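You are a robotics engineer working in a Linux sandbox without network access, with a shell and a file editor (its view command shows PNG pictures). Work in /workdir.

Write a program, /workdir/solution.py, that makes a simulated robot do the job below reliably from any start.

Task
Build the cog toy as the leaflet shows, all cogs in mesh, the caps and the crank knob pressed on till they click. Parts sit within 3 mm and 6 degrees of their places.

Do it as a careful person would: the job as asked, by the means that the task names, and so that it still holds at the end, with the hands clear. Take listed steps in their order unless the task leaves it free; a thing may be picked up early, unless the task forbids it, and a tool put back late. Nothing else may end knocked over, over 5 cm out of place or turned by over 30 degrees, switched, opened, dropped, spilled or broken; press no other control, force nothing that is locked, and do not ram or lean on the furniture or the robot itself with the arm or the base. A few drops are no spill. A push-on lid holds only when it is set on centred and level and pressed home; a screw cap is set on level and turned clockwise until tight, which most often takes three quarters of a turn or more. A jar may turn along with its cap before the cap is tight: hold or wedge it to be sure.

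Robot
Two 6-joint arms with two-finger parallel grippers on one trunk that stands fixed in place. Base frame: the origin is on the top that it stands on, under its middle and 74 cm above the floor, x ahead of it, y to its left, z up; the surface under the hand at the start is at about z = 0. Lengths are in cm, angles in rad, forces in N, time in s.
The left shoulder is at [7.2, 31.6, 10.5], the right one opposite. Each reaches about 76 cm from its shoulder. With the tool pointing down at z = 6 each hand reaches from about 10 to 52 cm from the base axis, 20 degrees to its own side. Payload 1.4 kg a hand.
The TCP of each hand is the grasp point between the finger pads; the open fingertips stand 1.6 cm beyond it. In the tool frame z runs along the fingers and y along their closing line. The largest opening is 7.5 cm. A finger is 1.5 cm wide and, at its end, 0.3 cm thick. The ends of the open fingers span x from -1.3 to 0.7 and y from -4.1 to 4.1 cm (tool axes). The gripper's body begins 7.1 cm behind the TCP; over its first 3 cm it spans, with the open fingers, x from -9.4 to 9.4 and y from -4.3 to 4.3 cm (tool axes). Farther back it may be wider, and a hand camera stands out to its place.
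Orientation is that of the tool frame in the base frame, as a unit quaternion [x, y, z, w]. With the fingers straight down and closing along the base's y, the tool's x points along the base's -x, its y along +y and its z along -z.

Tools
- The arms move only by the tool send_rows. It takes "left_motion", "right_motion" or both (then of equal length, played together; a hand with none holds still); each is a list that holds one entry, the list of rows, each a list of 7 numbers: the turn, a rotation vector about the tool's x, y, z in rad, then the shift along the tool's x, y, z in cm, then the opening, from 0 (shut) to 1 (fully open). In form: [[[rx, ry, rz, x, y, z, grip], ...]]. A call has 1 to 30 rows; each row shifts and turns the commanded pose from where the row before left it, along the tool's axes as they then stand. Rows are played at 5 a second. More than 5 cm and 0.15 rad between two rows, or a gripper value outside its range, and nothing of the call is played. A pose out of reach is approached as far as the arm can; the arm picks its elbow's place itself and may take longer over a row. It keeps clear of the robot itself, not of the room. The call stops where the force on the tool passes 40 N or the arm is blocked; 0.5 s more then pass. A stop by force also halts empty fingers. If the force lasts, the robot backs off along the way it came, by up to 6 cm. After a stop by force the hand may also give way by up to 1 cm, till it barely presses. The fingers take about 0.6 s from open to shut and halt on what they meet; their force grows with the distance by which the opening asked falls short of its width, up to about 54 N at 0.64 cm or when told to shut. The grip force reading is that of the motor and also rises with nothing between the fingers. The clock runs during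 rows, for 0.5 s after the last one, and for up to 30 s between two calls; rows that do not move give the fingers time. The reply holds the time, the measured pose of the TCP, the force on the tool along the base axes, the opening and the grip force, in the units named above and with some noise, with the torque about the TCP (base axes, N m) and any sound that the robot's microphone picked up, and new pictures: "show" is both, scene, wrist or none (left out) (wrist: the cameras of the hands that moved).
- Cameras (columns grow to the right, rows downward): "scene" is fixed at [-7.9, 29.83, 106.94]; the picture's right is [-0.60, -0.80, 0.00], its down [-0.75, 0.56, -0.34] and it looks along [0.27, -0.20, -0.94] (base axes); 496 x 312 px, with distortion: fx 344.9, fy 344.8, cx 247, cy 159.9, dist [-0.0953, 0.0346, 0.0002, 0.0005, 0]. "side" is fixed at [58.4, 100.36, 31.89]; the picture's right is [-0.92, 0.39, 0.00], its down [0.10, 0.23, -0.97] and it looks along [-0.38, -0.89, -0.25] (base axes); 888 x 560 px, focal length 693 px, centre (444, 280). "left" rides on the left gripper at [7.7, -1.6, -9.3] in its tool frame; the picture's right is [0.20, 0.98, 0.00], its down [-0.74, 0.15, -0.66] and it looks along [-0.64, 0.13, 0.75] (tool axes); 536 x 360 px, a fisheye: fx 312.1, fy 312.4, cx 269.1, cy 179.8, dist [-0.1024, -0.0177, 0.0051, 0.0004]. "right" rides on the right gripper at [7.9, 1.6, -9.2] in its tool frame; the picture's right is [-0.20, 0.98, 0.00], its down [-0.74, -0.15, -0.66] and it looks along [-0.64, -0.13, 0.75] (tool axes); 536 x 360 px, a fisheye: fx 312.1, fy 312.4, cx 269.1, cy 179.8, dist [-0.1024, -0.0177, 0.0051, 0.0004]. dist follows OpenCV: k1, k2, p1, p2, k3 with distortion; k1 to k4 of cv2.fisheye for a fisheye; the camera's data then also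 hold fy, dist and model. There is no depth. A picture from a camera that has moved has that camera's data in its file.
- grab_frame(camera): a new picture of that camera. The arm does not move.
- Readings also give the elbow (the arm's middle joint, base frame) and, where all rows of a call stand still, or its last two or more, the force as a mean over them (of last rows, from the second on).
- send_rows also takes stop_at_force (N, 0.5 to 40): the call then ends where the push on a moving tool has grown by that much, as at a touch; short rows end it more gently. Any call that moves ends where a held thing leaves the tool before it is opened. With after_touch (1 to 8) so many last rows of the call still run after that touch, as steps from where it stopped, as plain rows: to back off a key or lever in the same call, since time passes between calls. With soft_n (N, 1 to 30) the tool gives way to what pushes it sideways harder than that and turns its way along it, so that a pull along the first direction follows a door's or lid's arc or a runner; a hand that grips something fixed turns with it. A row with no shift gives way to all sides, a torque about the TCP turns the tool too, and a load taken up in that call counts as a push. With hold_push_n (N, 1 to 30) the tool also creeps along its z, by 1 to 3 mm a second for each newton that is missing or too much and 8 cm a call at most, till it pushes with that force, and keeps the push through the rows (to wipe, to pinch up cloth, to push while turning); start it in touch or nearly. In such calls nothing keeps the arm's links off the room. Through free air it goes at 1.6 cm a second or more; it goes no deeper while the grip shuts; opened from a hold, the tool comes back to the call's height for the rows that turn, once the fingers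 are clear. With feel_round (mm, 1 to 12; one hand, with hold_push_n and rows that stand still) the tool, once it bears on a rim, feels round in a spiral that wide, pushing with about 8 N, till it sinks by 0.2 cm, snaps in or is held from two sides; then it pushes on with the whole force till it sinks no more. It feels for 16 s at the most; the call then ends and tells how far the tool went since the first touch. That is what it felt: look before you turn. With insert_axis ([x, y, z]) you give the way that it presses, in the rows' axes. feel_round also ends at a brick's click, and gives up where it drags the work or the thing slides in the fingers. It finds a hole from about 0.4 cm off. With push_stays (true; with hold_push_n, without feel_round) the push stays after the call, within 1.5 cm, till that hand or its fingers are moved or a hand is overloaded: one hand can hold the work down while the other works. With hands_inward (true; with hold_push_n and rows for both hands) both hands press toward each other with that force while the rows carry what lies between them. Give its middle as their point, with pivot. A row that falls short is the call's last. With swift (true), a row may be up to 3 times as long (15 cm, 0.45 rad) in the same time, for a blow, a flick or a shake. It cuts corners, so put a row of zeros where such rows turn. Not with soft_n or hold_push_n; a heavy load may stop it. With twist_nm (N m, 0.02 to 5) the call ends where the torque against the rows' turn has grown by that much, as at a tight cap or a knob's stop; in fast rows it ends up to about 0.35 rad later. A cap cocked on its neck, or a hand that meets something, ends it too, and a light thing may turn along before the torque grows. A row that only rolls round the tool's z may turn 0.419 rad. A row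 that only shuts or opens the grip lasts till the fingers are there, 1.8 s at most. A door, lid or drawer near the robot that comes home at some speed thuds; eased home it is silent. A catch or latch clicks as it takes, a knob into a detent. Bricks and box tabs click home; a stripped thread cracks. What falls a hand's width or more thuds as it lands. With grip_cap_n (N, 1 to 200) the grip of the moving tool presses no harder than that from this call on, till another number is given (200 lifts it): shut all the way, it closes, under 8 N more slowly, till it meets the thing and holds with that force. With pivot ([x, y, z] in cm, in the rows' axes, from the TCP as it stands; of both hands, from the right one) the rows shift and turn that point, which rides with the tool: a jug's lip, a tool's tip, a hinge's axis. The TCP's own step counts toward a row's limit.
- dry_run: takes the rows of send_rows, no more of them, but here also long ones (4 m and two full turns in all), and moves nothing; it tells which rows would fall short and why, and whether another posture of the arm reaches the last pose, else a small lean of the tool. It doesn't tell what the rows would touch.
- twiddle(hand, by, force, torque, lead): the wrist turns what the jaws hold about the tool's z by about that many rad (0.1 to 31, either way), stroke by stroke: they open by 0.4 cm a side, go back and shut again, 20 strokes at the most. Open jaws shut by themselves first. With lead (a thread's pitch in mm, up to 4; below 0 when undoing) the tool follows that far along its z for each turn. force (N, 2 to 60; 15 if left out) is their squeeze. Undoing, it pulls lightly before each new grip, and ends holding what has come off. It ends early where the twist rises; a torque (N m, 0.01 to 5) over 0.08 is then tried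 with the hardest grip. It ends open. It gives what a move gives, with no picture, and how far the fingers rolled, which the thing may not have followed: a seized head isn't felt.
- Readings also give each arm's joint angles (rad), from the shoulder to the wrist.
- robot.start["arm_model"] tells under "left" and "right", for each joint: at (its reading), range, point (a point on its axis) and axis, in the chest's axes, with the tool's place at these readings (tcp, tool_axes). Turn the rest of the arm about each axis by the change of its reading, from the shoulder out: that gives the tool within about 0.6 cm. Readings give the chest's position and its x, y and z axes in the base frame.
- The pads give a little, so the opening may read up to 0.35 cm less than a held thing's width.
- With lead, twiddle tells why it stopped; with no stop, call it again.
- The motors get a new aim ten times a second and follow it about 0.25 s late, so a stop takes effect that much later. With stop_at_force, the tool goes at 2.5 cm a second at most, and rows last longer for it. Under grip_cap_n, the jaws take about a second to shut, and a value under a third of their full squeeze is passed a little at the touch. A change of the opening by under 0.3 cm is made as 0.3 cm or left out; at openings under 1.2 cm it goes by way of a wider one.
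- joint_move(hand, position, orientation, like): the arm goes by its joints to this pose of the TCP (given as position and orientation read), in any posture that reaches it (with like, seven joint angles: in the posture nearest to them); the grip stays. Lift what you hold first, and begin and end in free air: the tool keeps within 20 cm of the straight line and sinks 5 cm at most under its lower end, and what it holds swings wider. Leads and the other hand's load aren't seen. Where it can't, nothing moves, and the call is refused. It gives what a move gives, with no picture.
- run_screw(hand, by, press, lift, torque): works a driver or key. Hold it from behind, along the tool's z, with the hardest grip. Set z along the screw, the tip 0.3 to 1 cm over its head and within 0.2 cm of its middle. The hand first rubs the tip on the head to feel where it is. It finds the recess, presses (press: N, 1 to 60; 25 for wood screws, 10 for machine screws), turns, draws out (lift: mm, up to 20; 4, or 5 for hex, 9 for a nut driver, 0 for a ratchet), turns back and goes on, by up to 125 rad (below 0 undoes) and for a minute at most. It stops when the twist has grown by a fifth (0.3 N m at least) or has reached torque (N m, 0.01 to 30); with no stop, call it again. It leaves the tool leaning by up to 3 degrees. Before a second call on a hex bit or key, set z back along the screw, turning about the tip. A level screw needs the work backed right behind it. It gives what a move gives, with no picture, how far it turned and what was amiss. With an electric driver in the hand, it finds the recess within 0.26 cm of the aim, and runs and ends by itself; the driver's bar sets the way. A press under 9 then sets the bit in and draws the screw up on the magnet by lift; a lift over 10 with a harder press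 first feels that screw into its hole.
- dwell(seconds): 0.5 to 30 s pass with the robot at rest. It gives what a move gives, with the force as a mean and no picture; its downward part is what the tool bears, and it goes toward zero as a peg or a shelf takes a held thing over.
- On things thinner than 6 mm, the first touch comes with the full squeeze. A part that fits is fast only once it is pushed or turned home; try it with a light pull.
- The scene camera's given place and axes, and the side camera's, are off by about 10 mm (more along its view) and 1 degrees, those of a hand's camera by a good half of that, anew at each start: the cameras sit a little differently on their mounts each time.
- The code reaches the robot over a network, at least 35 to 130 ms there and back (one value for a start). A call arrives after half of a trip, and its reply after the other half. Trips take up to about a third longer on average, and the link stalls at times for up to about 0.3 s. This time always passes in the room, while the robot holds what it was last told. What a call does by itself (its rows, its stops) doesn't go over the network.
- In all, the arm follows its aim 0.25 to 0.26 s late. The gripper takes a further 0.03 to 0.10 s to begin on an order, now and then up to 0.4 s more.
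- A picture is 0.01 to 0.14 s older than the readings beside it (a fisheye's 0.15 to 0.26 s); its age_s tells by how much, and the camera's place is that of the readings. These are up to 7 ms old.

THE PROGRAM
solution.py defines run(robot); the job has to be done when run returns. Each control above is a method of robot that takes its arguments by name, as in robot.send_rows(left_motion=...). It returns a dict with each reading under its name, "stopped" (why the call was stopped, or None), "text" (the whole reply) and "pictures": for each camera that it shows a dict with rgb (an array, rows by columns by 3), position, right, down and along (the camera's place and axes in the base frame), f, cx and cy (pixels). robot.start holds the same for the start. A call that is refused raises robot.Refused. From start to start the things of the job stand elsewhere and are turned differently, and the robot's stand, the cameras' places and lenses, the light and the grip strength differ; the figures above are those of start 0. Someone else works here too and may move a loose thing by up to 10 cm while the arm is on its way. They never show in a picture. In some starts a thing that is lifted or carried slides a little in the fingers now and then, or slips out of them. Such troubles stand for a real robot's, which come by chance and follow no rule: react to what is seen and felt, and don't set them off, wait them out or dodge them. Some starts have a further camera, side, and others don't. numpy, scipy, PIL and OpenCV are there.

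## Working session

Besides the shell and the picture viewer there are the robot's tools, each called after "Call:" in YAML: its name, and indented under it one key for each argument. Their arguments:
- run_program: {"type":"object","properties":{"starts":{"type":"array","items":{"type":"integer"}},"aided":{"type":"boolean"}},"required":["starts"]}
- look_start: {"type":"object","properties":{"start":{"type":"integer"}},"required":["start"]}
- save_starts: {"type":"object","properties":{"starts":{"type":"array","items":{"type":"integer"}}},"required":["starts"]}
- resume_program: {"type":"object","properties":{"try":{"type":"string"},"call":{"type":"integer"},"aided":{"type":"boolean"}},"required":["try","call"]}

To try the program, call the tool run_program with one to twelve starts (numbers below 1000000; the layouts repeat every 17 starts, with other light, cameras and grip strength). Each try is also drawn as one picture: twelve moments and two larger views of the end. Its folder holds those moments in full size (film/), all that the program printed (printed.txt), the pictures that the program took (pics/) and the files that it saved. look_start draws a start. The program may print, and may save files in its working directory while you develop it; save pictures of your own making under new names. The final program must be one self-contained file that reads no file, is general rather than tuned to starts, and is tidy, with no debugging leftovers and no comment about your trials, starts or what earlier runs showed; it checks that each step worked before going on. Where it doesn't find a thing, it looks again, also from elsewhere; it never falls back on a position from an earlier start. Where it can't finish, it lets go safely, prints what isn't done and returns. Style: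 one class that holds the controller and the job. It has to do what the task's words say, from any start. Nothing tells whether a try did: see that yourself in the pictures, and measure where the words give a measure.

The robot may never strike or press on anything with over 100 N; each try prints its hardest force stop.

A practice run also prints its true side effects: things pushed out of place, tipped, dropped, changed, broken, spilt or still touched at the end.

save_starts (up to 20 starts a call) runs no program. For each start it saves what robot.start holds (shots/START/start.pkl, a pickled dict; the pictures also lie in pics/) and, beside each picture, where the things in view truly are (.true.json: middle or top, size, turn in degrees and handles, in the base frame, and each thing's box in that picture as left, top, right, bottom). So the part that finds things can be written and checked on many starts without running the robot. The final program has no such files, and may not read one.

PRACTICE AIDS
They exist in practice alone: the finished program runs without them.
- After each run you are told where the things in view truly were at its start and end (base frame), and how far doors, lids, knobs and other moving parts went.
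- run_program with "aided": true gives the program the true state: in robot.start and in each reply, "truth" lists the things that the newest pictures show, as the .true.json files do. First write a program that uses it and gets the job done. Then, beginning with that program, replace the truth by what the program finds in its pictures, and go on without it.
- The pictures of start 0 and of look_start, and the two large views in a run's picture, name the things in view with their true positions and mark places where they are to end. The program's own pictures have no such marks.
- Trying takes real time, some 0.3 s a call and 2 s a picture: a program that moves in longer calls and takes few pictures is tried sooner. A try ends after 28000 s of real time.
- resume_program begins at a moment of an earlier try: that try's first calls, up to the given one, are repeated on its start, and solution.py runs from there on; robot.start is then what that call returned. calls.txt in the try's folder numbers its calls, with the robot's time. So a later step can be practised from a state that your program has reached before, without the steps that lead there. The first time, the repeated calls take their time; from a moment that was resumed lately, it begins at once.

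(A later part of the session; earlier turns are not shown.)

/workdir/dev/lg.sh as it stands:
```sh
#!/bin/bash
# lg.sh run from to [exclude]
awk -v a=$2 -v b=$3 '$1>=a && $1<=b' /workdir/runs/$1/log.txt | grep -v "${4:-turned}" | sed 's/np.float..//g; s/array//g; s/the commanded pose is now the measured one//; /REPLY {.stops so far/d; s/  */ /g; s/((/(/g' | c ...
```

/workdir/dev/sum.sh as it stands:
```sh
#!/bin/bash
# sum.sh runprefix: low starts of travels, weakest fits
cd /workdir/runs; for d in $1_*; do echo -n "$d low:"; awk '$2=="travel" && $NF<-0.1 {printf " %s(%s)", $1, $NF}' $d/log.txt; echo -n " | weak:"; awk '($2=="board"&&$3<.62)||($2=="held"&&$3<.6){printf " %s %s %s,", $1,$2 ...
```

Call:
run_program:
  starts: [1003,1004,1005,1006,1007,1008,1009,1010,1011,1012,1013,1014]

```text
start 1003: the program ran to its end; ended at 534 s after 352 calls; force stops 0; side effects: none; picture: runs/028_start1003/film.png
truly, at the start (base frame, cm): cog board middle [30.8, 21.1, 3.7], turned -82.0 degrees; red cog middle [16.3, -11.4, 1.1], turned 36.0 degrees; tall spacer middle [19.4, 59.5, 1.2], turned 150.0 degrees; yellow cog middle [13.2, 9.7, 1.4], turned 172.0 degrees; short spacer middle [49.7, 50.8, 0.5], turned -96.0 degrees; green cog middle [41.3, -0.9, 1.1], turned 9.0 degrees; short spacer middle [16.8, 18.0, 0.5], turned 142.0 degrees; blue cog middle [28.6, 45.5, 1.1], turned -111.0 degrees; short spacer middle [4.2, 8.7, 0.5], turned 146.0 degrees; purple cog middle [20.7, -23.9, 1.1], turned 122.0 degrees; short spacer middle [31.1, -30.2, 0.5], turned 15.0 degrees; axle cap middle [35.7, 58.7, 0.8], turned 93.0 degrees; axle cap middle [47.1, 38.9, 0.8], turned -16.0 degrees; axle cap middle [39.9, 46.3, 0.8], turned 10.0 degrees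; axle cap middle [53.4, -18.2, 0.8], turned 172.0 degrees; axle cap middle [28.0, -14.8, 0.8], turned 52.0 degrees
truly, at the end (base frame, cm): cog board middle [30.8, 21.1, 3.7], turned -82.0 degrees; red cog middle [30.4, 29.9, 5.5], turned 41.0 degrees; tall spacer middle [30.5, 29.9, 3.2], turned 97.0 degrees; yellow cog middle [28.7, 24.2, 4.3], turned -155.0 degrees; short spacer middle [31.2, 16.0, 2.5], turned -179.0 degrees; green cog middle [33.7, 20.9, 4.0], turned 157.0 degrees; short spacer middle [28.7, 24.2, 2.5], turned 150.0 degrees; blue cog middle [31.2, 15.9, 4.0], turned 177.0 degrees; purple cog middle [34.7, 11.7, 4.0], turned 86.0 degrees; short spacer middle [34.7, 11.6, 2.5], turned 64.0 degrees; axle cap middle [33.8, 20.9, 5.9], turned -37.0 degrees; axle cap middle [28.7, 24.2, 6.4], turned -111.0 degrees; axle cap middle [30.5, 30.0, 7.4], turned -15.0 degrees; axle cap middle [34.8, 11.6, 5.9], turned -153.0 degrees; axle cap middle [31.2, 16.0, 5.9], turned -74.0 degrees; crank knob middle [32.5, 31.7, 7.6], turned -4.0 degrees
The cog toy is built.

start 1004: the program ran to its end; ended at 675 s after 429 calls; force stops 0; side effects: none; picture: runs/028_start1004/film.png
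truly, at the start (base frame, cm): cog board middle [26.5, -12.8, 3.7], turned -92.0 degrees; red cog middle [22.0, -36.6, 1.1], turned 11.0 degrees; tall spacer middle [9.5, 10.4, 1.2], turned -100.0 degrees; yellow cog middle [11.3, -3.6, 1.4], turned -73.0 degrees; short spacer middle [28.8, 13.9, 0.5], turned -50.0 degrees; green cog middle [32.9, -37.4, 1.1], turned -152.0 degrees; short spacer middle [42.7, -0.3, 0.5], turned -28.0 degrees; blue cog middle [33.8, 29.2, 1.1], turned 119.0 degrees; short spacer middle [41.0, -33.6, 0.5], turned 111.0 degrees; purple cog middle [53.6, -48.8, 1.1], turned -124.0 degrees; short spacer middle [49.1, -16.0, 0.5], turned 61.0 degrees; axle cap middle [48.2, 8.2, 0.8], turned -8.0 degrees; axle cap middle [42.9, 11.3, 0.8], turned 0.0 degrees; axle cap middle [47.1, 29.4, 0.8], turned -46.0 degrees; axle cap middle [32.1, -47.1, 0.8], turned 165.0 degrees; axle cap middle [54.9, -39.6, 0.8], turned 4.0 degrees
truly, at the end (base frame, cm): cog board middle [26.5, -12.8, 3.7], turned -92.0 degrees; red cog middle [27.6, -4.1, 5.5], turned 104.0 degrees; tall spacer middle [27.6, -4.0, 3.2], turned -69.0 degrees; yellow cog middle [24.8, -9.4, 4.3], turned -89.0 degrees; short spacer middle [28.9, -22.9, 2.5], turned 144.0 degrees; green cog middle [29.4, -13.6, 4.0], turned -100.0 degrees; short spacer middle [26.1, -18.0, 2.5], turned -150.0 degrees; blue cog middle [26.1, -18.1, 4.0], turned 16.0 degrees; short spacer middle [24.9, -9.5, 2.5], turned 157.0 degrees; purple cog middle [28.9, -22.8, 4.0], turned -132.0 degrees; short spacer middle [29.4, -13.5, 2.5], turned -31.0 degrees; axle cap middle [28.9, -22.8, 5.9], turned -68.0 degrees; axle cap middle [24.8, -9.5, 6.4], turned -135.0 degrees; axle cap middle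 [26.1, -18.0, 5.9], turned -151.0 degrees; axle cap middle [27.6, -4.0, 7.4], turned -74.0 degrees; axle cap middle [29.4, -13.5, 5.9], turned -129.0 degrees
The cog toy is built.

start 1005: the program ran to its end; ended at 644 s after 433 calls; force stops 0; side effects: none; picture: runs/028_start1005/film.png
truly, at the start (base frame, cm): cog board middle [22.9, -0.6, 3.7], turned -103.0 degrees; red cog middle [46.7, -36.4, 1.1], turned -103.0 degrees; tall spacer middle [8.8, 14.0, 1.2], turned -39.0 degrees; yellow cog middle [40.3, 9.1, 1.4], turned -106.0 degrees; short spacer middle [38.9, 36.5, 0.5], turned -115.0 degrees; green cog middle [39.4, -24.8, 1.1], turned 0.0 degrees; short spacer middle [11.9, 23.5, 0.5], turned 74.0 degrees; blue cog middle [18.1, 41.3, 1.1], turned 75.0 degrees; short spacer middle [14.3, -29.1, 0.5], turned 34.0 degrees; purple cog middle [47.1, -6.9, 1.1], turned -62.0 degrees; short spacer middle [35.9, -31.2, 0.5], turned 150.0 degrees; axle cap middle [37.7, 30.8, 0.8], turned 150.0 degrees; axle cap middle [18.8, 23.6, 0.8], turned 91.0 degrees; axle cap middle [37.6, 22.6, 0.8], turned 176.0 degrees; axle cap middle [35.1, -38.7, 0.8], turned 165.0 degrees; axle cap middle [19.2, -20.4, 0.8], turned -146.0 degrees
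truly, at the end (base frame, cm): cog board middle [22.9, -0.6, 3.7], turned -103.0 degrees; red cog middle [25.6, 7.9, 5.5], turned -81.0 degrees; tall spacer middle [25.6, 7.8, 3.2], turned -20.0 degrees; yellow cog middle [21.9, 3.0, 4.3], turned -112.0 degrees; short spacer middle [21.9, 3.0, 2.5], turned 173.0 degrees; green cog middle [25.6, -1.8, 4.0], turned 48.0 degrees; short spacer middle [21.5, -5.6, 2.5], turned -92.0 degrees; blue cog middle [21.5, -5.6, 4.0], turned -7.0 degrees; short spacer middle [23.4, -10.8, 2.5], turned 75.0 degrees; purple cog middle [23.3, -10.9, 4.0], turned 51.0 degrees; short spacer middle [25.6, -1.8, 2.5], turned -162.0 degrees; axle cap middle [25.7, 7.8, 7.4], turned 108.0 degrees; axle cap middle [21.5, -5.6, 5.9], turned 49.0 degrees; axle cap middle [21.9, 3.0, 6.4], turned 134.0 degrees; axle cap middle [23.3, -10.9, 5.9], turned -129.0 degrees; axle cap middle [25.6, -1.8, 5.9], turned -101.0 degrees
The cog toy is built.
94 left hand out of reach, approached as far as the arm can; 124 there is no clear way; 192 the yellow cog slipped out of the fingers; 346 the cap slipped out of the fingers

start 1006: the program ran to its end; ended at 518 s after 355 calls; force stops 0; side effects: none; picture: runs/028_start1006/film.png
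truly, at the start (base frame, cm): cog board middle [28.8, 19.7, 3.7], turned -88.0 degrees; red cog middle [18.7, -3.3, 1.1], turned -100.0 degrees; tall spacer middle [19.6, 48.5, 1.2], turned 132.0 degrees; yellow cog middle [44.8, 30.1, 1.4], turned 127.0 degrees; short spacer middle [36.7, 58.8, 0.5], turned 144.0 degrees; green cog middle [12.6, -16.7, 1.1], turned 49.0 degrees; short spacer middle [37.5, 52.6, 0.5], turned 180.0 degrees; blue cog middle [8.0, 44.8, 1.1], turned -14.0 degrees; short spacer middle [39.4, -0.2, 0.5], turned 115.0 degrees; purple cog middle [51.3, -11.3, 1.1], turned -170.0 degrees; axle cap middle [44.9, 40.5, 0.8], turned 120.0 degrees; axle cap middle [8.8, 55.1, 0.8], turned -174.0 degrees; axle cap middle [25.8, 52.1, 0.8], turned 178.0 degrees; axle cap middle [29.4, -7.7, 0.8], turned -26.0 degrees; axle cap middle [40.9, 9.8, 0.8], turned 137.0 degrees; crank knob middle [46.5, 17.9, 0.9], turned 57.0 degrees
truly, at the end (base frame, cm): cog board middle [28.8, 19.7, 3.7], turned -88.0 degrees; red cog middle [29.2, 28.6, 5.5], turned -42.0 degrees; tall spacer middle [29.3, 28.5, 3.2], turned 86.0 degrees; yellow cog middle [26.9, 22.9, 4.3], turned 171.0 degrees; short spacer middle [31.6, 19.2, 2.5], turned 10.0 degrees; green cog middle [31.6, 19.2, 4.0], turned 83.0 degrees; short spacer middle [26.8, 23.0, 2.5], turned 105.0 degrees; blue cog middle [28.6, 14.6, 4.0], turned -160.0 degrees; short spacer middle [28.6, 14.5, 2.5], turned 25.0 degrees; purple cog middle [31.7, 9.9, 4.0], turned -130.0 degrees; axle cap middle [28.6, 14.5, 5.9], turned 18.0 degrees; axle cap middle [26.9, 23.0, 6.4], turned 96.0 degrees; axle cap middle [29.3, 28.6, 7.4], turned 133.0 degrees; axle cap middle [31.7, 9.9, 5.9], turned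 5.0 degrees; axle cap middle [31.7, 19.2, 5.9], turned 92.0 degrees; crank knob middle [31.3, 26.8, 7.6], turned 94.0 degrees
The cog toy is built.

start 1007: the program ran to its end; ended at 654 s after 429 calls; force stops 0; side effects: none; picture: runs/028_start1007/film.png
truly, at the start (base frame, cm): cog board middle [29.9, -13.5, 3.7], turned -90.0 degrees; red cog middle [14.3, -17.0, 1.1], turned -83.0 degrees; tall spacer middle [38.7, 14.7, 1.2], turned -175.0 degrees; yellow cog middle [34.6, 29.7, 1.4], turned -29.0 degrees; short spacer middle [40.1, 10.0, 0.5], turned -73.0 degrees; green cog middle [25.0, -52.8, 1.1], turned 26.0 degrees; short spacer middle [35.7, 5.4, 0.5], turned -39.0 degrees; blue cog middle [25.5, 14.6, 1.1], turned -29.0 degrees; short spacer middle [34.7, -33.4, 0.5], turned 160.0 degrees; purple cog middle [18.8, -36.3, 1.1], turned 144.0 degrees; short spacer middle [53.7, -43.0, 0.5], turned 63.0 degrees; axle cap middle [44.1, 15.0, 0.8], turned -173.0 degrees; axle cap middle [18.0, -2.5, 0.8], turned -49.0 degrees; axle cap middle [17.8, 22.9, 0.8], turned -82.0 degrees; axle cap middle [34.7, -37.6, 0.8], turned 63.0 degrees; axle cap middle [46.3, -30.1, 0.8], turned 99.0 degrees
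truly, at the end (base frame, cm): cog board middle [29.9, -13.5, 3.7], turned -90.0 degrees; red cog middle [30.6, -4.7, 5.5], turned -50.0 degrees; tall spacer middle [30.6, -4.7, 3.2], turned 156.0 degrees; yellow cog middle [28.1, -10.3, 4.3], turned -130.0 degrees; short spacer middle [32.6, -23.4, 2.5], turned -117.0 degrees; green cog middle [32.8, -14.2, 4.0], turned 105.0 degrees; short spacer middle [32.7, -14.1, 2.5], turned -157.0 degrees; blue cog middle [29.6, -18.7, 4.0], turned 88.0 degrees; short spacer middle [28.1, -10.2, 2.5], turned 163.0 degrees; purple cog middle [32.6, -23.5, 4.0], turned -142.0 degrees; short spacer middle [29.6, -18.7, 2.5], turned -59.0 degrees; axle cap middle [32.6, -23.4, 5.9], turned 158.0 degrees; axle cap middle [28.1, -10.2, 6.4], turned -92.0 degrees; axle cap middle [29.6, -18.7, 5.9], turned 174.0 degrees; axle cap middle [30.6, -4.7, 7.4], turned 64.0 degrees; axle cap middle [32.8, -14.1, 5.9], turned 160.0 degrees
The cog toy is built.

start 1008: the program ran to its end; ended at 688 s after 438 calls; force stops 0; side effects: none; picture: runs/028_start1008/film.png
truly, at the start (base frame, cm): cog board middle [33.1, -11.7, 3.7], turned -92.0 degrees; red cog middle [21.9, -41.1, 1.1], turned -97.0 degrees; tall spacer middle [7.4, -8.1, 1.2], turned 75.0 degrees; yellow cog middle [25.1, 19.9, 1.4], turned 14.0 degrees; short spacer middle [49.8, -13.1, 0.5], turned -124.0 degrees; green cog middle [23.2, -58.0, 1.1], turned 75.0 degrees; short spacer middle [36.2, 34.6, 0.5], turned -158.0 degrees; blue cog middle [39.9, 15.9, 1.1], turned 111.0 degrees; short spacer middle [44.7, -25.1, 0.5], turned 152.0 degrees; purple cog middle [53.2, -52.7, 1.1], turned 73.0 degrees; short spacer middle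 [31.3, -30.5, 0.5], turned -41.0 degrees; axle cap middle [47.7, 4.0, 0.8], turned 16.0 degrees; axle cap middle [37.5, 23.6, 0.8], turned -109.0 degrees; axle cap middle [26.1, 28.1, 0.8], turned 66.0 degrees; axle cap middle [11.4, -16.0, 0.8], turned -138.0 degrees; axle cap middle [46.7, -56.0, 0.8], turned 22.0 degrees
truly, at the end (base frame, cm): cog board middle [33.1, -11.7, 3.7], turned -92.0 degrees; red cog middle [34.2, -2.9, 5.5], turned -8.0 degrees; tall spacer middle [34.3, -3.0, 3.2], turned 59.0 degrees; yellow cog middle [31.5, -8.4, 4.3], turned -38.0 degrees; short spacer middle [32.6, -16.9, 2.5], turned -3.0 degrees; green cog middle [35.9, -12.5, 4.0], turned 114.0 degrees; short spacer middle [35.4, -21.8, 2.5], turned 49.0 degrees; blue cog middle [32.6, -16.9, 4.0], turned 18.0 degrees; short spacer middle [31.5, -8.4, 2.5], turned -163.0 degrees; purple cog middle [35.4, -21.8, 4.0], turned -27.0 degrees; short spacer middle [35.9, -12.5, 2.5], turned -45.0 degrees; axle cap middle [32.6, -16.9, 5.9], turned -92.0 degrees; axle cap middle [35.3, -21.7, 5.9], turned 151.0 degrees; axle cap middle [31.4, -8.4, 6.4], turned -98.0 degrees; axle cap middle [34.2, -3.0, 7.4], turned 132.0 degrees; axle cap middle [35.9, -12.5, 5.9], turned -117.0 degrees
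The cog toy is built.

start 1009: the program ran to its end; ended at 737 s after 464 calls; force stops 0; side effects: none; picture: runs/028_start1009/film.png
truly, at the start (base frame, cm): cog board middle [37.0, -15.9, 3.7], turned -45.0 degrees; red cog middle [66.0, -43.9, 1.1], turned 162.0 degrees; tall spacer middle [44.6, -1.2, 1.2], turned -92.0 degrees; yellow cog middle [12.4, -6.3, 1.4], turned 157.0 degrees; short spacer middle [7.6, 7.2, 0.5], turned 19.0 degrees; green cog middle [55.4, -50.9, 1.1], turned 169.0 degrees; short spacer middle [21.8, 6.6, 0.5], turned -47.0 degrees; blue cog middle [15.2, 23.6, 1.1], turned -148.0 degrees; short spacer middle [42.7, -49.0, 0.5], turned 161.0 degrees; purple cog middle [40.9, -38.9, 1.1], turned 60.0 degrees; short spacer middle [58.6, -31.1, 0.5], turned -82.0 degrees; axle cap middle [37.6, 5.1, 0.8], turned -7.0 degrees; axle cap middle [37.0, 15.2, 0.8], turned -63.0 degrees; axle cap middle [28.5, 12.0, 0.8], turned -48.0 degrees; axle cap middle [67.5, -24.6, 0.8], turned -83.0 degrees; axle cap middle [52.4, -26.0, 0.8], turned 124.0 degrees
truly, at the end (base frame, cm): cog board middle [37.0, -15.9, 3.7], turned -45.0 degrees; red cog middle [31.3, -9.1, 5.5], turned -125.0 degrees; tall spacer middle [31.3, -9.1, 3.2], turned 162.0 degrees; yellow cog middle [33.4, -14.8, 4.3], turned 105.0 degrees; short spacer middle [40.5, -19.8, 2.5], turned 32.0 degrees; green cog middle [39.4, -14.3, 4.0], turned -9.0 degrees; short spacer middle [33.4, -14.8, 2.5], turned -110.0 degrees; blue cog middle [40.4, -19.7, 4.0], turned -124.0 degrees; short spacer middle [39.4, -14.3, 2.5], turned -155.0 degrees; purple cog middle [45.9, -21.0, 4.0], turned 175.0 degrees; axle cap middle [31.3,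 -9.1, 7.4], turned -113.0 degrees; axle cap middle [40.5, -19.8, 5.9], turned -80.0 degrees; axle cap middle [33.4, -14.8, 6.4], turned 176.0 degrees; axle cap middle [45.9, -21.0, 5.9], turned 7.0 degrees; axle cap middle [39.5, -14.3, 5.9], turned -88.0 degrees; crank knob middle [29.8, -11.3, 7.6], turned 95.0 degrees
The cog toy is built.
44 there is no clear way; 47 there is no clear way; 50 there is no clear way; 53 there is no clear way; 54 there is no clear way; 54 there is no clear way; 54 there is no clear way; 54 there is no clear way; 54 there is no clear way; 54 there is no clear way; 54 there is no clear way; 54 there is no clear way; 54 there is no clear way; 54 there is no clear way; 54 there is no clear way; 54 there is no clear way; 54 there is no clear way

start 1010: the program ran to its end; ended at 626 s after 408 calls; force stops 0; side effects: none; picture: runs/028_start1010/film.png
truly, at the start (base frame, cm): cog board middle [26.2, -1.2, 3.7], turned -179.0 degrees; red cog middle [18.9, -23.7, 1.1], turned 62.0 degrees; tall spacer middle [15.1, 17.1, 1.2], turned -99.0 degrees; yellow cog middle [3.4, 14.7, 1.4], turned -151.0 degrees; short spacer middle [51.0, 22.3, 0.5], turned 55.0 degrees; green cog middle [59.9, -29.3, 1.1], turned 157.0 degrees; short spacer middle [36.4, 27.9, 0.5], turned -33.0 degrees; blue cog middle [31.7, 14.3, 1.1], turned 144.0 degrees; short spacer middle [44.0, -17.6, 0.5], turned 61.0 degrees; purple cog middle [24.5, -45.2, 1.1], turned 0.0 degrees; short spacer middle [29.3, -14.7, 0.5], turned -170.0 degrees; axle cap middle [44.7, -4.7, 0.8], turned 147.0 degrees; axle cap middle [41.8, 14.5, 0.8], turned 7.0 degrees; axle cap middle [46.0, 9.3, 0.8], turned -100.0 degrees; axle cap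 middle [49.0, -0.6, 0.8], turned -15.0 degrees; axle cap middle [34.1, -40.5, 0.8], turned -115.0 degrees
truly, at the end (base frame, cm): cog board middle [26.2, -1.2, 3.7], turned -179.0 degrees; red cog middle [35.0, -1.8, 5.5], turned -91.0 degrees; yellow cog middle [29.5, 0.7, 4.3], turned -141.0 degrees; short spacer middle [16.4, -3.9, 2.5], turned -79.0 degrees; green cog middle [25.7, -4.1, 4.0], turned -95.0 degrees; short spacer middle [29.5, 0.6, 2.5], turned -75.0 degrees; blue cog middle [21.1, -0.9, 4.0], turned 121.0 degrees; short spacer middle [21.1, -0.9, 2.5], turned 122.0 degrees; purple cog middle [16.3, -3.9, 4.0], turned 90.0 degrees; short spacer middle [25.7, -4.0, 2.5], turned -155.0 degrees; axle cap middle [21.0, -0.9, 5.9], turned -91.0 degrees; axle cap middle [35.0, -1.8, 7.4], turned 22.0 degrees; axle cap middle [29.5, 0.7, 6.4], turned -53.0 degrees; axle cap middle [16.3, -3.9, 5.9], turned -88.0 degrees; axle cap middle [25.6, -4.0, 5.9], turned -52.0 degrees; crank knob middle [35.0, -4.6, 7.6], turned 125.0 degrees
The cog toy is built.
258 the cap slipped out of the fingers

start 1011: the program ran to its end; ended at 667 s after 438 calls; force stops 0; side effects: none; picture: runs/028_start1011/film.png
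truly, at the start (base frame, cm): cog board middle [29.3, -8.5, 3.7], turned -91.0 degrees; red cog middle [30.7, -31.0, 1.1], turned -89.0 degrees; tall spacer middle [37.7, 12.4, 1.2], turned -70.0 degrees; yellow cog middle [22.2, 14.6, 1.4], turned -79.0 degrees; short spacer middle [46.0, 9.2, 0.5], turned 131.0 degrees; green cog middle [40.4, -45.2, 1.1], turned 23.0 degrees; short spacer middle [39.2, 20.8, 0.5], turned -136.0 degrees; blue cog middle [26.7, 29.8, 1.1], turned 63.0 degrees; short spacer middle [39.7, -28.3, 0.5], turned -37.0 degrees; purple cog middle [47.6, -28.1, 1.1], turned 119.0 degrees; short spacer middle [20.0, -29.8, 0.5], turned -110.0 degrees; axle cap middle [8.2, 0.5, 0.8], turned -146.0 degrees; axle cap middle [47.6, 19.0, 0.8], turned -53.0 degrees; axle cap middle [17.5, 7.1, 0.8], turned -85.0 degrees; axle cap middle [42.1, -38.1, 0.8], turned -83.0 degrees; axle cap middle [43.2, -18.9, 0.8], turned 153.0 degrees
truly, at the end (base frame, cm): cog board middle [23.4, -10.5, 3.7], turned -90.0 degrees; red cog middle [24.2, -1.7, 5.5], turned -29.0 degrees; tall spacer middle [24.3, -1.7, 3.2], turned -40.0 degrees; yellow cog middle [21.7, -7.3, 4.3], turned 137.0 degrees; short spacer middle [26.1, -20.4, 2.5], turned 87.0 degrees; green cog middle [26.4, -11.1, 4.0], turned 90.0 degrees; short spacer middle [23.1, -15.7, 2.5], turned -119.0 degrees; blue cog middle [23.2, -15.7, 4.0], turned -139.0 degrees; short spacer middle [21.7, -7.2, 2.5], turned 25.0 degrees; purple cog middle [26.1, -20.4, 4.0], turned 58.0 degrees; short spacer middle [26.4, -11.1, 2.5], turned -33.0 degrees; axle cap middle [26.1, -20.4, 5.9], turned 168.0 degrees; axle cap middle [23.1, -15.7, 5.9], turned -82.0 degrees; axle cap middle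 [21.7, -7.2, 6.4], turned -102.0 degrees; axle cap middle [26.3, -11.1, 5.9], turned -20.0 degrees; axle cap middle [24.2, -1.7, 7.4], turned -146.0 degrees
The cog toy is built.
377 there is no clear way

start 1012: the program ran to its end; ended at 562 s after 373 calls; force stops 0; side effects: none; picture: runs/028_start1012/film.png
truly, at the start (base frame, cm): cog board middle [27.5, -3.9, 3.7], turned -87.0 degrees; red cog middle [32.7, -39.2, 1.1], turned 104.0 degrees; tall spacer middle [16.7, 33.6, 1.2], turned -10.0 degrees; yellow cog middle [37.9, 39.1, 1.4], turned 72.0 degrees; short spacer middle [4.5, 13.2, 0.5], turned -36.0 degrees; green cog middle [9.9, -13.4, 1.1], turned -93.0 degrees; short spacer middle [16.6, 23.3, 0.5], turned 51.0 degrees; blue cog middle [52.0, 31.0, 1.1], turned 118.0 degrees; short spacer middle [41.8, 4.5, 0.5], turned 29.0 degrees; purple cog middle [36.4, -24.4, 1.1], turned -158.0 degrees; short spacer middle [21.3, -42.8, 0.5], turned -12.0 degrees; axle cap middle [27.3, 16.6, 0.8], turned 179.0 degrees; axle cap middle [34.9, 14.6, 0.8], turned -74.0 degrees; axle cap middle [42.9, -6.9, 0.8], turned -154.0 degrees; axle cap middle [41.0, -15.9, 0.8], turned 56.0 degrees; axle cap middle [11.7, -21.1, 0.8], turned 131.0 degrees
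truly, at the end (base frame, cm): cog board middle [27.5, -3.9, 3.7], turned -87.0 degrees; red cog middle [27.9, 4.9, 5.5], turned -175.0 degrees; tall spacer middle [27.9, 4.9, 3.2], turned 84.0 degrees; yellow cog middle [25.6, -0.6, 4.3], turned -9.0 degrees; green cog middle [30.4, -4.4, 4.0], turned -59.0 degrees; short spacer middle [30.6, -13.7, 2.5], turned -112.0 degrees; blue cog middle [27.4, -9.0, 4.0], turned 45.0 degrees; short spacer middle [30.4, -4.3, 2.5], turned 31.0 degrees; purple cog middle [30.6, -13.7, 4.0], turned -122.0 degrees; short spacer middle [25.6, -0.7, 2.5], turned 78.0 degrees; axle cap middle [27.4, -9.1, 5.9], turned 151.0 degrees; axle cap middle [27.9, 5.0, 7.4], turned -13.0 degrees; axle cap middle [30.4, -4.4, 5.9], turned 146.0 degrees; axle cap middle [25.6, -0.7, 6.4], turned 102.0 degrees; axle cap middle [30.6, -13.7, 5.9], turned 149.0 degrees; crank knob middle [25.2, 4.7, 7.6], turned -115.0 degrees
The cog toy is built.
72 the short spacer can not be put on as it is held; 108 the short spacer can not be put on as it is held

start 1013: the program ran to its end; ended at 553 s after 386 calls; force stops 0; side effects: none; picture: runs/028_start1013/film.png
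truly, at the start (base frame, cm): cog board middle [33.0, -13.5, 3.7], turned -179.0 degrees; red cog middle [41.8, -41.8, 1.1], turned 75.0 degrees; tall spacer middle [24.3, -0.9, 1.2], turned 82.0 degrees; yellow cog middle [31.2, 1.9, 1.4], turned 93.0 degrees; short spacer middle [38.1, 20.2, 0.5], turned 86.0 degrees; green cog middle [29.9, -60.3, 1.1], turned 111.0 degrees; short spacer middle [51.1, -25.2, 0.5], turned 76.0 degrees; blue cog middle [8.9, 10.4, 1.1], turned -42.0 degrees; short spacer middle [52.9, -54.5, 0.5], turned -118.0 degrees; purple cog middle [8.3, -61.6, 1.1], turned -168.0 degrees; short spacer middle [16.0, -29.6, 0.5], turned -35.0 degrees; axle cap middle [15.7, 23.6, 0.8], turned -115.0 degrees; axle cap middle [27.6, 13.6, 0.8], turned 134.0 degrees; axle cap middle [25.4, -34.8, 0.8], turned 162.0 degrees; axle cap middle [42.6, -53.1, 0.8], turned 10.0 degrees; crank knob middle [16.5, -53.6, 0.9], turned -176.0 degrees
truly, at the end (base frame, cm): cog board middle [33.0, -13.5, 3.7], turned -179.0 degrees; red cog middle [41.9, -14.1, 5.5], turned 150.0 degrees; tall spacer middle [41.9, -14.1, 3.2], turned 40.0 degrees; yellow cog middle [36.3, -11.7, 4.3], turned 55.0 degrees; short spacer middle [27.8, -13.3, 2.5], turned -18.0 degrees; green cog middle [32.4, -16.4, 4.0], turned -152.0 degrees; short spacer middle [36.3, -11.7, 2.5], turned 152.0 degrees; blue cog middle [27.8, -13.3, 4.0], turned -10.0 degrees; short spacer middle [32.5, -16.4, 2.5], turned -11.0 degrees; purple cog middle [23.1, -16.3, 4.0], turned -40.0 degrees; short spacer middle [23.2, -16.3, 2.5], turned 31.0 degrees; axle cap middle [23.2, -16.4, 5.9], turned -69.0 degrees; axle cap middle [36.3, -11.7, 6.4], turned -107.0 degrees; axle cap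 middle [27.8, -13.3, 5.9], turned -10.0 degrees; axle cap middle [32.5, -16.4, 5.9], turned -152.0 degrees; axle cap middle [41.8, -14.1, 7.4], turned 73.0 degrees
The cog toy is built.
118 there is no clear way; 301 the cap slipped out of the fingers

start 1014: the program ran to its end; ended at 614 s after 404 calls; force stops 0; side effects: none; picture: runs/028_start1014/film.png
truly, at the start (base frame, cm): cog board middle [27.3, -11.8, 3.7], turned -93.0 degrees; red cog middle [38.1, -36.4, 1.1], turned 75.0 degrees; tall spacer middle [45.1, -17.7, 1.2], turned -79.0 degrees; yellow cog middle [31.1, 14.2, 1.4], turned 177.0 degrees; short spacer middle [50.8, 4.2, 0.5], turned 148.0 degrees; green cog middle [17.6, -44.8, 1.1], turned -165.0 degrees; short spacer middle [24.7, 31.4, 0.5], turned 125.0 degrees; blue cog middle [15.2, 21.1, 1.1], turned -103.0 degrees; short spacer middle [39.7, -51.1, 0.5], turned -178.0 degrees; purple cog middle [54.2, -38.5, 1.1], turned -47.0 degrees; short spacer middle [47.1, -50.6, 0.5], turned 37.0 degrees; axle cap middle [45.9, -6.0, 0.8], turned -36.0 degrees; axle cap middle [40.0, -12.2, 0.8], turned -12.0 degrees; axle cap middle [48.8, 14.0, 0.8], turned 37.0 degrees; axle cap middle [14.8, -29.7, 0.8], turned 72.0 degrees; axle cap middle [24.9, -44.2, 0.8], turned -57.0 degrees
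truly, at the end (base frame, cm): cog board middle [27.3, -11.8, 3.7], turned -93.0 degrees; red cog middle [28.6, -3.0, 5.5], turned -135.0 degrees; tall spacer middle [28.5, -3.0, 3.2], turned -36.0 degrees; yellow cog middle [25.7, -8.4, 4.3], turned 163.0 degrees; short spacer middle [29.4, -21.8, 2.5], turned 85.0 degrees; green cog middle [30.1, -12.5, 4.0], turned -62.0 degrees; blue cog middle [26.7, -17.0, 4.0], turned -48.0 degrees; short spacer middle [25.7, -8.4, 2.5], turned -92.0 degrees; purple cog middle [29.4, -21.9, 4.0], turned 158.0 degrees; short spacer middle [30.1, -12.6, 2.5], turned 18.0 degrees; axle cap middle [30.1, -12.5, 5.9], turned -115.0 degrees; axle cap middle [28.5, -3.0, 7.4], turned 15.0 degrees; axle cap middle [26.7, -16.9, 5.9], turned -146.0 degrees; axle cap middle [29.4, -21.8, 5.9], turned 54.0 degrees; axle cap middle [25.7, -8.4, 6.4], turned 45.0 degrees; crank knob middle [26.6, -4.9, 7.6], turned -22.0 degrees
The cog toy is built.
351 there is no clear way
```

```bash
cd /workdir; dev/sum.sh 028; dev/lg.sh 028_start1009 0 75 "glide|turned|new " 200 | uniq | head -70; echo; dev/lg.sh 028_start1011 0 58 "glide|turned|new |travel" 400
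```

```text
028_start1003 low: | weak: | felt 0 search 0 surveys 1
028_start1004 low: | weak: | felt 0 search 1 surveys 1
028_start1005 low: 95(-0.19) | weak: | felt 1 search 2 surveys 1
028_start1006 low: | weak: | felt 2 search 0 surveys 1
028_start1007 low: | weak: | felt 0 search 1 surveys 1
028_start1008 low: | weak: | felt 1 search 0 surveys 1
028_start1009 low: 44(-51.49) 47(-45.45) 50(-53.19) 53(-47.52) 54(-43.55) 54(-43.55) 54(-43.55) 54(-43.55) 54(-43.55) 54(-43.55) 54(-43.55) 54(-43.55) 54(-43.55) 54(-43.55) 54(-43.55) 54(-43.55) 54(-43.55) 56(-42.43) 255(-0.16) | weak: 418 held 0.59, | felt 1 search 1 surveys 1
028_start1010 low: | weak: | felt 1 search 1 surveys 1
028_start1011 low: | weak: | felt 1 search 0 surveys 2
028_start1012 low: | weak: | felt 1 search 0 surveys 1
028_start1013 low: | weak: | felt 0 search 1 surveys 1
028_start1014 low: | weak: | felt 1 search 0 surveys 1
1 travel left [12.52 47.85 14. ] way 3 rows 22 9.55 1.2
3 travel left [23.34 40. 14. ] way 1 rows 6 9.81 1.2
5 travel left [25.72 33.47 14. ] way 1 rows 4 9.28 1.2
7 travel left [24.81 23.16 14. ] way 1 rows 5 9.28 1.2
9 travel left [26.8 18. 14. ] way 1 rows 2 9.22 1.2
11 travel left [21.45 11.61 14. ] way 1 rows 4 9.32 1.2
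13 travel left [21.34 17.14 14. ] way 1 rows 17 10.38 1.2
15 travel left [21.34 17.14 14. ] way 1 rows 5 10.4 1.2
17 travel left [26.8 18. 14. ] way 1 rows 6 10.4 1.2
19 travel left [25.72 33.47 14. ] way 1 rows 7 9.28 1.2
21 travel left [20.57 42.21 14. ] way 1 rows 3 9.46 1.2
23 travel right [ 12.52 -47.85 14. ] way 3 rows 22 8.42 1.2
25 travel right [ 23.34 -40. 14. ] way 1 rows 6 9.81 1.2
27 travel right [ 25.72 -33.47 14. ] way 1 rows 4 9.28 1.2
29 travel right [ 24.81 -23.16 14. ] way 1 rows 5 9.27 1.2
31 travel right [ 26.8 -18. 14. ] way 1 rows 2 9.28 1.2
33 travel right [ 21.45 -11.61 14. ] way 1 rows 4 9.23 1.2
35 travel right [ 21.34 -17.14 14. ] way 1 rows 17 10.4 1.2
37 travel right [ 21.34 -17.14 14. ] way 1 rows 5 10.4 1.2
39 travel right [ 26.8 -18. 14. ] way 1 rows 6 10.4 1.2
41 travel right [ 25.72 -33.47 14. ] way 1 rows 7 9.28 1.2
43 travel right [ 20.57 -42.21 14. ] way 1 rows 3 9.3 1.2
44 table [[-33.0, 0.0], [50.0, -87.0], [111.0, -29.0], [28.0, 58.0]]
44 leaflet 2.155290365219116 [57.5 -5. ] 48.0
44 new cap [37.44 14.32 0.74] upright 1.0 False
44 new tall spacer [44.7 -2.46 1.19] upright 0.95 False
44 new cap [37.8 4.07 0.73] upright 1.0 False
44 new cap [28.74 11.2 0.74] upright 1.0 False
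44 new knob [ 70.38 -37.88 0.62] lying 0.89 False
44 new short spacer [21.94 5.88 0.5 ] upright 0.71 False
44 new blue cog [15.66 23.1 1.12] upright 0.98 False
44 new short spacer [7.73 6.88 0.49] upright 0.9 False
44 new yellow cog [12.26 -6.9 1.3 ] upright 0.77 False
44 new short spacer [ 41.58 -49.91 0.44] upright 0.76 False
44 new green cog [ 54.22 -52.04 1.02] upright 0.92 False
44 new purple cog [ 39.96 -39.8 1.06] upright 0.97 False
44 new short spacer [ 57.97 -32.48 0.39] upright 0.8 False
44 new cap [ 51.75 -27.23 0.76] upright 0.84 False
44 new red cog [ 65.27 -45.66 1. ] upright 0.83 False
44 new cap [ 67.19 -26.23 0.69] upright 0.92 False
44 survey [('cap', 'upright', [37.3, 14.3], 7.0), ('tall spacer', 'upright', [44.6, -2.3], 7.4), ('cap', 'upright', [37.7, 4.2], 9.0), ('cap', 'upright', [28.7, 11.3], 7.0), ('knob', 'lying', [70.1, -
44 == short spacer 1 free ([21.9 , 5.96, 0. ]), 'upright', (0.1)) right board open 3.6 lean 0.0 tilts 0 0
44 travel left [21.99 35.81 14. ] way 5 rows False -51.89 -51.49
44 TROUBLE there is no clear way
45 glide [0. 0. 2.] miss [ 0.02 -0.01 -0.25] [-0.09 0.04 -0.18] F [-0.5, 0.2, -0.1]
46 glide [0. 0. 2.] miss [0.07 0.04 0.01] [-0.01 0.01 0.07] F [-1.0, 0.6, -0.8]
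47 glide [0. 0. 2.] miss [0.68 0.37 0.06] [ 0.93 -1.7 0.08] F [-0.6, 0.9, -0.5]
47 == short spacer 1 free ([ 41.86, -49.98, 0. ]), 'upright', (0.1)) right board open 3.6 lean 0.0 tilts 0 0
47 travel left [21.99 35.81 14. ] way 5 rows False -45.85 -45.45
47 TROUBLE there is no clear way
48 glide [0. 0. 2.] miss [1.68 0.92 0.23] [ 2.07 -3.95 0.13] F [-1.1, 0.2, -0.2]
49 glide [0. 0. 2.] miss [1.56 0.78 0.42] [ 1.92 -3.94 -0.13] F [-0.1, -0.4, -0.8]
50 glide [0. 0. 2.] miss [1.69 0.92 0.57] [ 2.19 -4.3 0.04] F [-0.7, 0.6, -1.6]
50 == short spacer 1 free ([7.74, 6.86, 0. ]), 'upright', (0.2)) right board open 3.6 lean 0.0 tilts 0 0
50 travel left [21.99 35.81 14. ] way 5 rows False -53.59 -53.19
50 TROUBLE there is no clear way
51 glide [0. 0. 2.] miss [1.81 0.89 0.83] [ 2.25 -4.38 0.2 ] F [-0.4, -0.2, 0.0]
52 glide [0. 0. 2.] miss [1.82 0.95 0.96] [ 2.53 -4.79 0.02] F [-0.9, -0.4, -1.3]
53 glide [0. 0. 2.] miss [1.94 0.98 1.33] [ 2.77 -5.32 0.05] F [-0.6, 0.9, -0.5]
53 == short spacer 1 free ([21.9 , 5.96, 0. ]), 'upright', (0.6)) right board open 3.6 lean 0.0 tilts 0 0
53 travel left [21.99 35.81 14. ] way 5 rows False -47.92 -47.52
53 TROUBLE there is no clear way
54 glide [0. 0. 2.] miss [2.21 1.23 2.16] [ 3.5 -6.99 0.08] F [-0.4, -0.3, -1.8]
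54 == short spacer 1 free ([ 41.86, -49.98, 0. ]), 'upright', (0.6)) right board open 3.6 lean 0.0 tilts 0 0
54 travel left [21.99 35.81 14. ] way 5 rows False -43.95 -43.55
54 TROUBLE there is no clear way
54 == short spacer 1 free ([21.9 , 5.96, 0. ]), 'upright', (1.1)) right board open 3.6 lean 0.0 tilts 0 0
54 travel left [21.99 35.81 14. ] way 5 rows False -43.95 -43.55
54 TROUBLE there is no clear way
54 == short spacer 1 free ([7.74, 6.86, 0. ]), 'upright', (0.9)) right board open 3.6 lean 0.0 tilts 0 0

1 travel left [12.51 47.88 14. ] way 3 rows 22 8.08 1.2
3 travel left [23.33 40.03 14. ] way 1 rows 6 9.81 1.2
5 travel left [25.71 33.5 14. ] way 1 rows 4 9.28 1.2
7 travel left [24.8 23.19 14. ] way 1 rows 5 9.12 1.2
9 travel left [26.79 18.03 14. ] way 1 rows 2 9.27 1.2
11 travel left [21.44 11.64 14. ] way 1 rows 4 9.32 1.2
13 travel left [21.33 17.17 14. ] way 1 rows 17 10.37 1.2
15 travel left [21.33 17.17 14. ] way 1 rows 5 10.4 1.2
17 travel left [26.79 18.03 14. ] way 1 rows 6 10.4 1.2
19 travel left [25.71 33.5 14. ] way 1 rows 7 9.28 1.2
21 travel left [20.56 42.24 14. ] way 1 rows 3 9.32 1.2
23 travel right [ 12.51 -47.82 14. ] way 3 rows 22 8.42 1.2
25 travel right [ 23.33 -39.97 14. ] way 1 rows 6 9.81 1.2
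27 travel right [ 25.71 -33.44 14. ] way 1 rows 4 9.28 1.2
29 travel right [ 24.8 -23.13 14. ] way 1 rows 5 9.17 1.2
31 travel right [ 26.79 -17.97 14. ] way 1 rows 2 9.28 1.2
33 travel right [ 21.44 -11.58 14. ] way 1 rows 4 9.31 1.2
35 travel right [ 21.33 -17.11 14. ] way 1 rows 17 10.22 1.2
37 travel right [ 21.33 -17.11 14. ] way 1 rows 5 10.4 1.2
39 travel right [ 26.79 -17.97 14. ] way 1 rows 6 10.4 1.2
41 travel right [ 25.71 -33.44 14. ] way 1 rows 7 9.28 1.2
43 travel right [ 20.56 -42.18 14. ] way 1 rows 3 9.3 1.2
44 table [[-16.0, -75.0], [71.0, -80.0], [77.0, 45.0], [-10.0, 49.0]]
44 leaflet 1.8941460847854614 [ 55.5 -18. ] -8.0
44 new short spacer [44.54 3.82 0.47] upright 0.78 False
44 new short spacer [38.8 16.2 0.5] upright 0.86 False
44 new tall spacer [36.6 7.87 1.19] upright 0.85 False
44 new blue cog [27.14 26.57 1.18] upright 0.9 False
44 new cap [46.49 13.35 0.72] upright 0.97 False
44 new yellow cog [20.72 11.1 1.33] upright 0.78 False
44 new cap [15.06 3.87 0.74] upright 0.97 False
44 new purple cog [ 41.73 -34.42 0.95] upright 0.84 False
44 new cap [ 38.23 -24.67 0.72] upright 1.0 False
44 new short spacer [ 34.96 -35.49 0.44] upright 0.69 False
44 new green cog [ 38.52 -49.36 1.07] upright 0.94 False
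44 new cap [ 40.98 -42.5 0.74] upright 0.97 False
44 new knob [ 26.76 -46.52 0.81] lying 0.9 False
44 gone purple cog [ 41.73 -34.42 0.95]
44 new short spacer [ 39.66 -32.3 0.49] upright 0.9 False
44 new purple cog [ 47.54 -33. 1.04] upright 0.95 False
44 gone cap [ 38.23 -24.67 0.72]
44 new short spacer [ 19.91 -31.43 0.53] upright 0.86 False
44 new short spacer [50.47 4.39 0.43] upright 0.93 False
44 new red cog [ 30.47 -33.97 1.04] upright 0.89 False
44 new cap [ 44.26 -23.37 0.73] upright 1.0 False
44 gone tall spacer [35.67 7.44 1.21]
44 new cap [21.7 5.61 0.71] upright 1.0 False
44 new tall spacer [42.47 8.52 1.17] upright 0.85 False
44 new cap [11.6 0.09 0.73] upright 1.0 False
44 new yellow cog [27.48 12.34 1.1 ] upright 0.81 False
44 new blue cog [33.61 26.74 0.88] upright 0.79 False
44 double short spacer [ 34.11 -34.4 0. ] 0.6912981
44 survey [('short spacer', 'upright', [43.3, 4.0], 3.3), ('short spacer', 'upright', [37.7, 16.1], 4.2), ('blue cog', 'upright', [26.5, 26.5], 2.7), ('cap', 'upright', [45.7, 13.5], 4.0), ('yellow cog', 'upright', [20.3, 11.5], 3.8), ('cap', 'upright', [14.8, 4.4], 4.0), ('green cog', 'upright', [38.4, -49.1], 2.8), ('cap', 'upright', [40.9, -42.3], 5.0), ('knob', 'lying', [26.8, -46.5], 4.7), ('
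45 travel left [12.51 47.88 14. ] way 3 rows 24 10.1 1.2
47 travel left [23.33 40.03 14. ] way 1 rows 6 9.81 1.2
49 travel left [25.71 33.5 14. ] way 1 rows 4 9.28 1.2
51 travel left [24.8 23.19 14. ] way 1 rows 5 9.28 1.2
53 travel left [26.79 18.03 14. ] way 1 rows 2 9.27 1.2
55 travel left [21.44 11.64 14. ] way 1 rows 4 9.03 1.2
57 travel left [21.33 17.17 14. ] way 1 rows 17 10.33 1.2
```

```bash
cd /workdir; ls shots/6/pics runs/028_start1009/film; python - <<'E'
import cv2,glob,numpy as np
f=sorted(glob.glob('/workdir/runs/028_start1009/film/*.png'))
ims=[cv2.resize(cv2.imread(x),(640,400)) for x in f[:4]]
cv2.imwrite('/workdir/v/a.png',np.vstack([np.hstack(ims[:2]),np.hstack(ims[2:])]))
E
for d in runs/02[678]*; do echo $d $(grep -m1 ' table ' $d/log.txt | cut -d' ' -f3-) $(grep -m1 leaflet $d/log.txt | cut -d' ' -f3- | cut -c1-4,18-); done | sed 's/\.0//g; s#runs/##' | head -17
```

```text
runs/028_start1009/film:
00_0s.png
01_26s.png
02_63s.png
03_100s.png
04_128s.png
05_180s.png
06_239s.png
07_302s.png
08_375s.png
09_469s.png
10_624s.png
11_737s.png

shots/6/pics:
000_left.json
000_left.png
000_left.true.json
000_right.json
000_right.png
000_right.true.json
000_scene.json
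000_scene.png
000_scene.true.json
000_side.json
000_side.png
000_side.true.json
026_start34 [[-9, -43], [76, -43], [77, 78], [-8, 78]] 2.375 [53.5 22.5] -0
026_start35 [[-11, 48], [-8, -74], [77, -72], [74, 50]] 2.245 [54. -5.5] 2
026_start36 [[-11, -62], [74, -62], [75, 58], [-10, 58]] 2.35 [53. -7.] -0
026_start37 [[-9, -43], [76, -44], [77, 77], [-7, 78]] 2.37 [56. 14.5] -0
026_start38 [[-9, -72], [76, -72], [76, 48], [-9, 48]] 2.38 [49.5 -1.5] -0
026_start39 [[-10, 48], [-8, -73], [77, -71], [75, 49]] 2.387 [ 54. -11.] -0
026_start40 [[-33, -1], [50, -87], [111, -28], [28, 58]] 2.155 [57. -4.5] 48
026_start41 [[-11, 58], [-9, -63], [77, -61], [74, 59]] 2.30 [53. -1.5] -0
026_start42 [[-10, -72], [76, -72], [76, 48], [-10, 48]] 2.375 [ 53.5 -12. ] -0
027_start43 [[-10, -62], [76, -64], [79, 56], [-7, 59]] 2.325 [54. -5.] -0
027_start44 [[-9, -82], [76, -82], [76, 38], [-9, 38]] 2.22 55. -23.5] -0
027_start45 [[-11, -73], [74, -74], [76, 47], [-9, 48]] 2.32 [ 54. -11.] -0
027_start46 [[-10, -43], [74, -43], [74, 78], [-10, 78]] 2.337 [54. 17.5] -0
027_start47 [[-12, 58], [-8, -63], [77, -60], [73, 61]] 2.263 [53. 1.] 4
027_start48 [[-17, -77], [68, -79], [71, 41], [-14, 43]] 2.33 [ 47.5 -28.5] -0
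027_start49 [[-10, 48], [-8, -73], [77, -72], [75, 49]] 2.27 [54. -9.] 4
027_start50 [[-11, -52], [75, -56], [79, 66], [-6, 69]] 2.363 [55. 6.] -0
```

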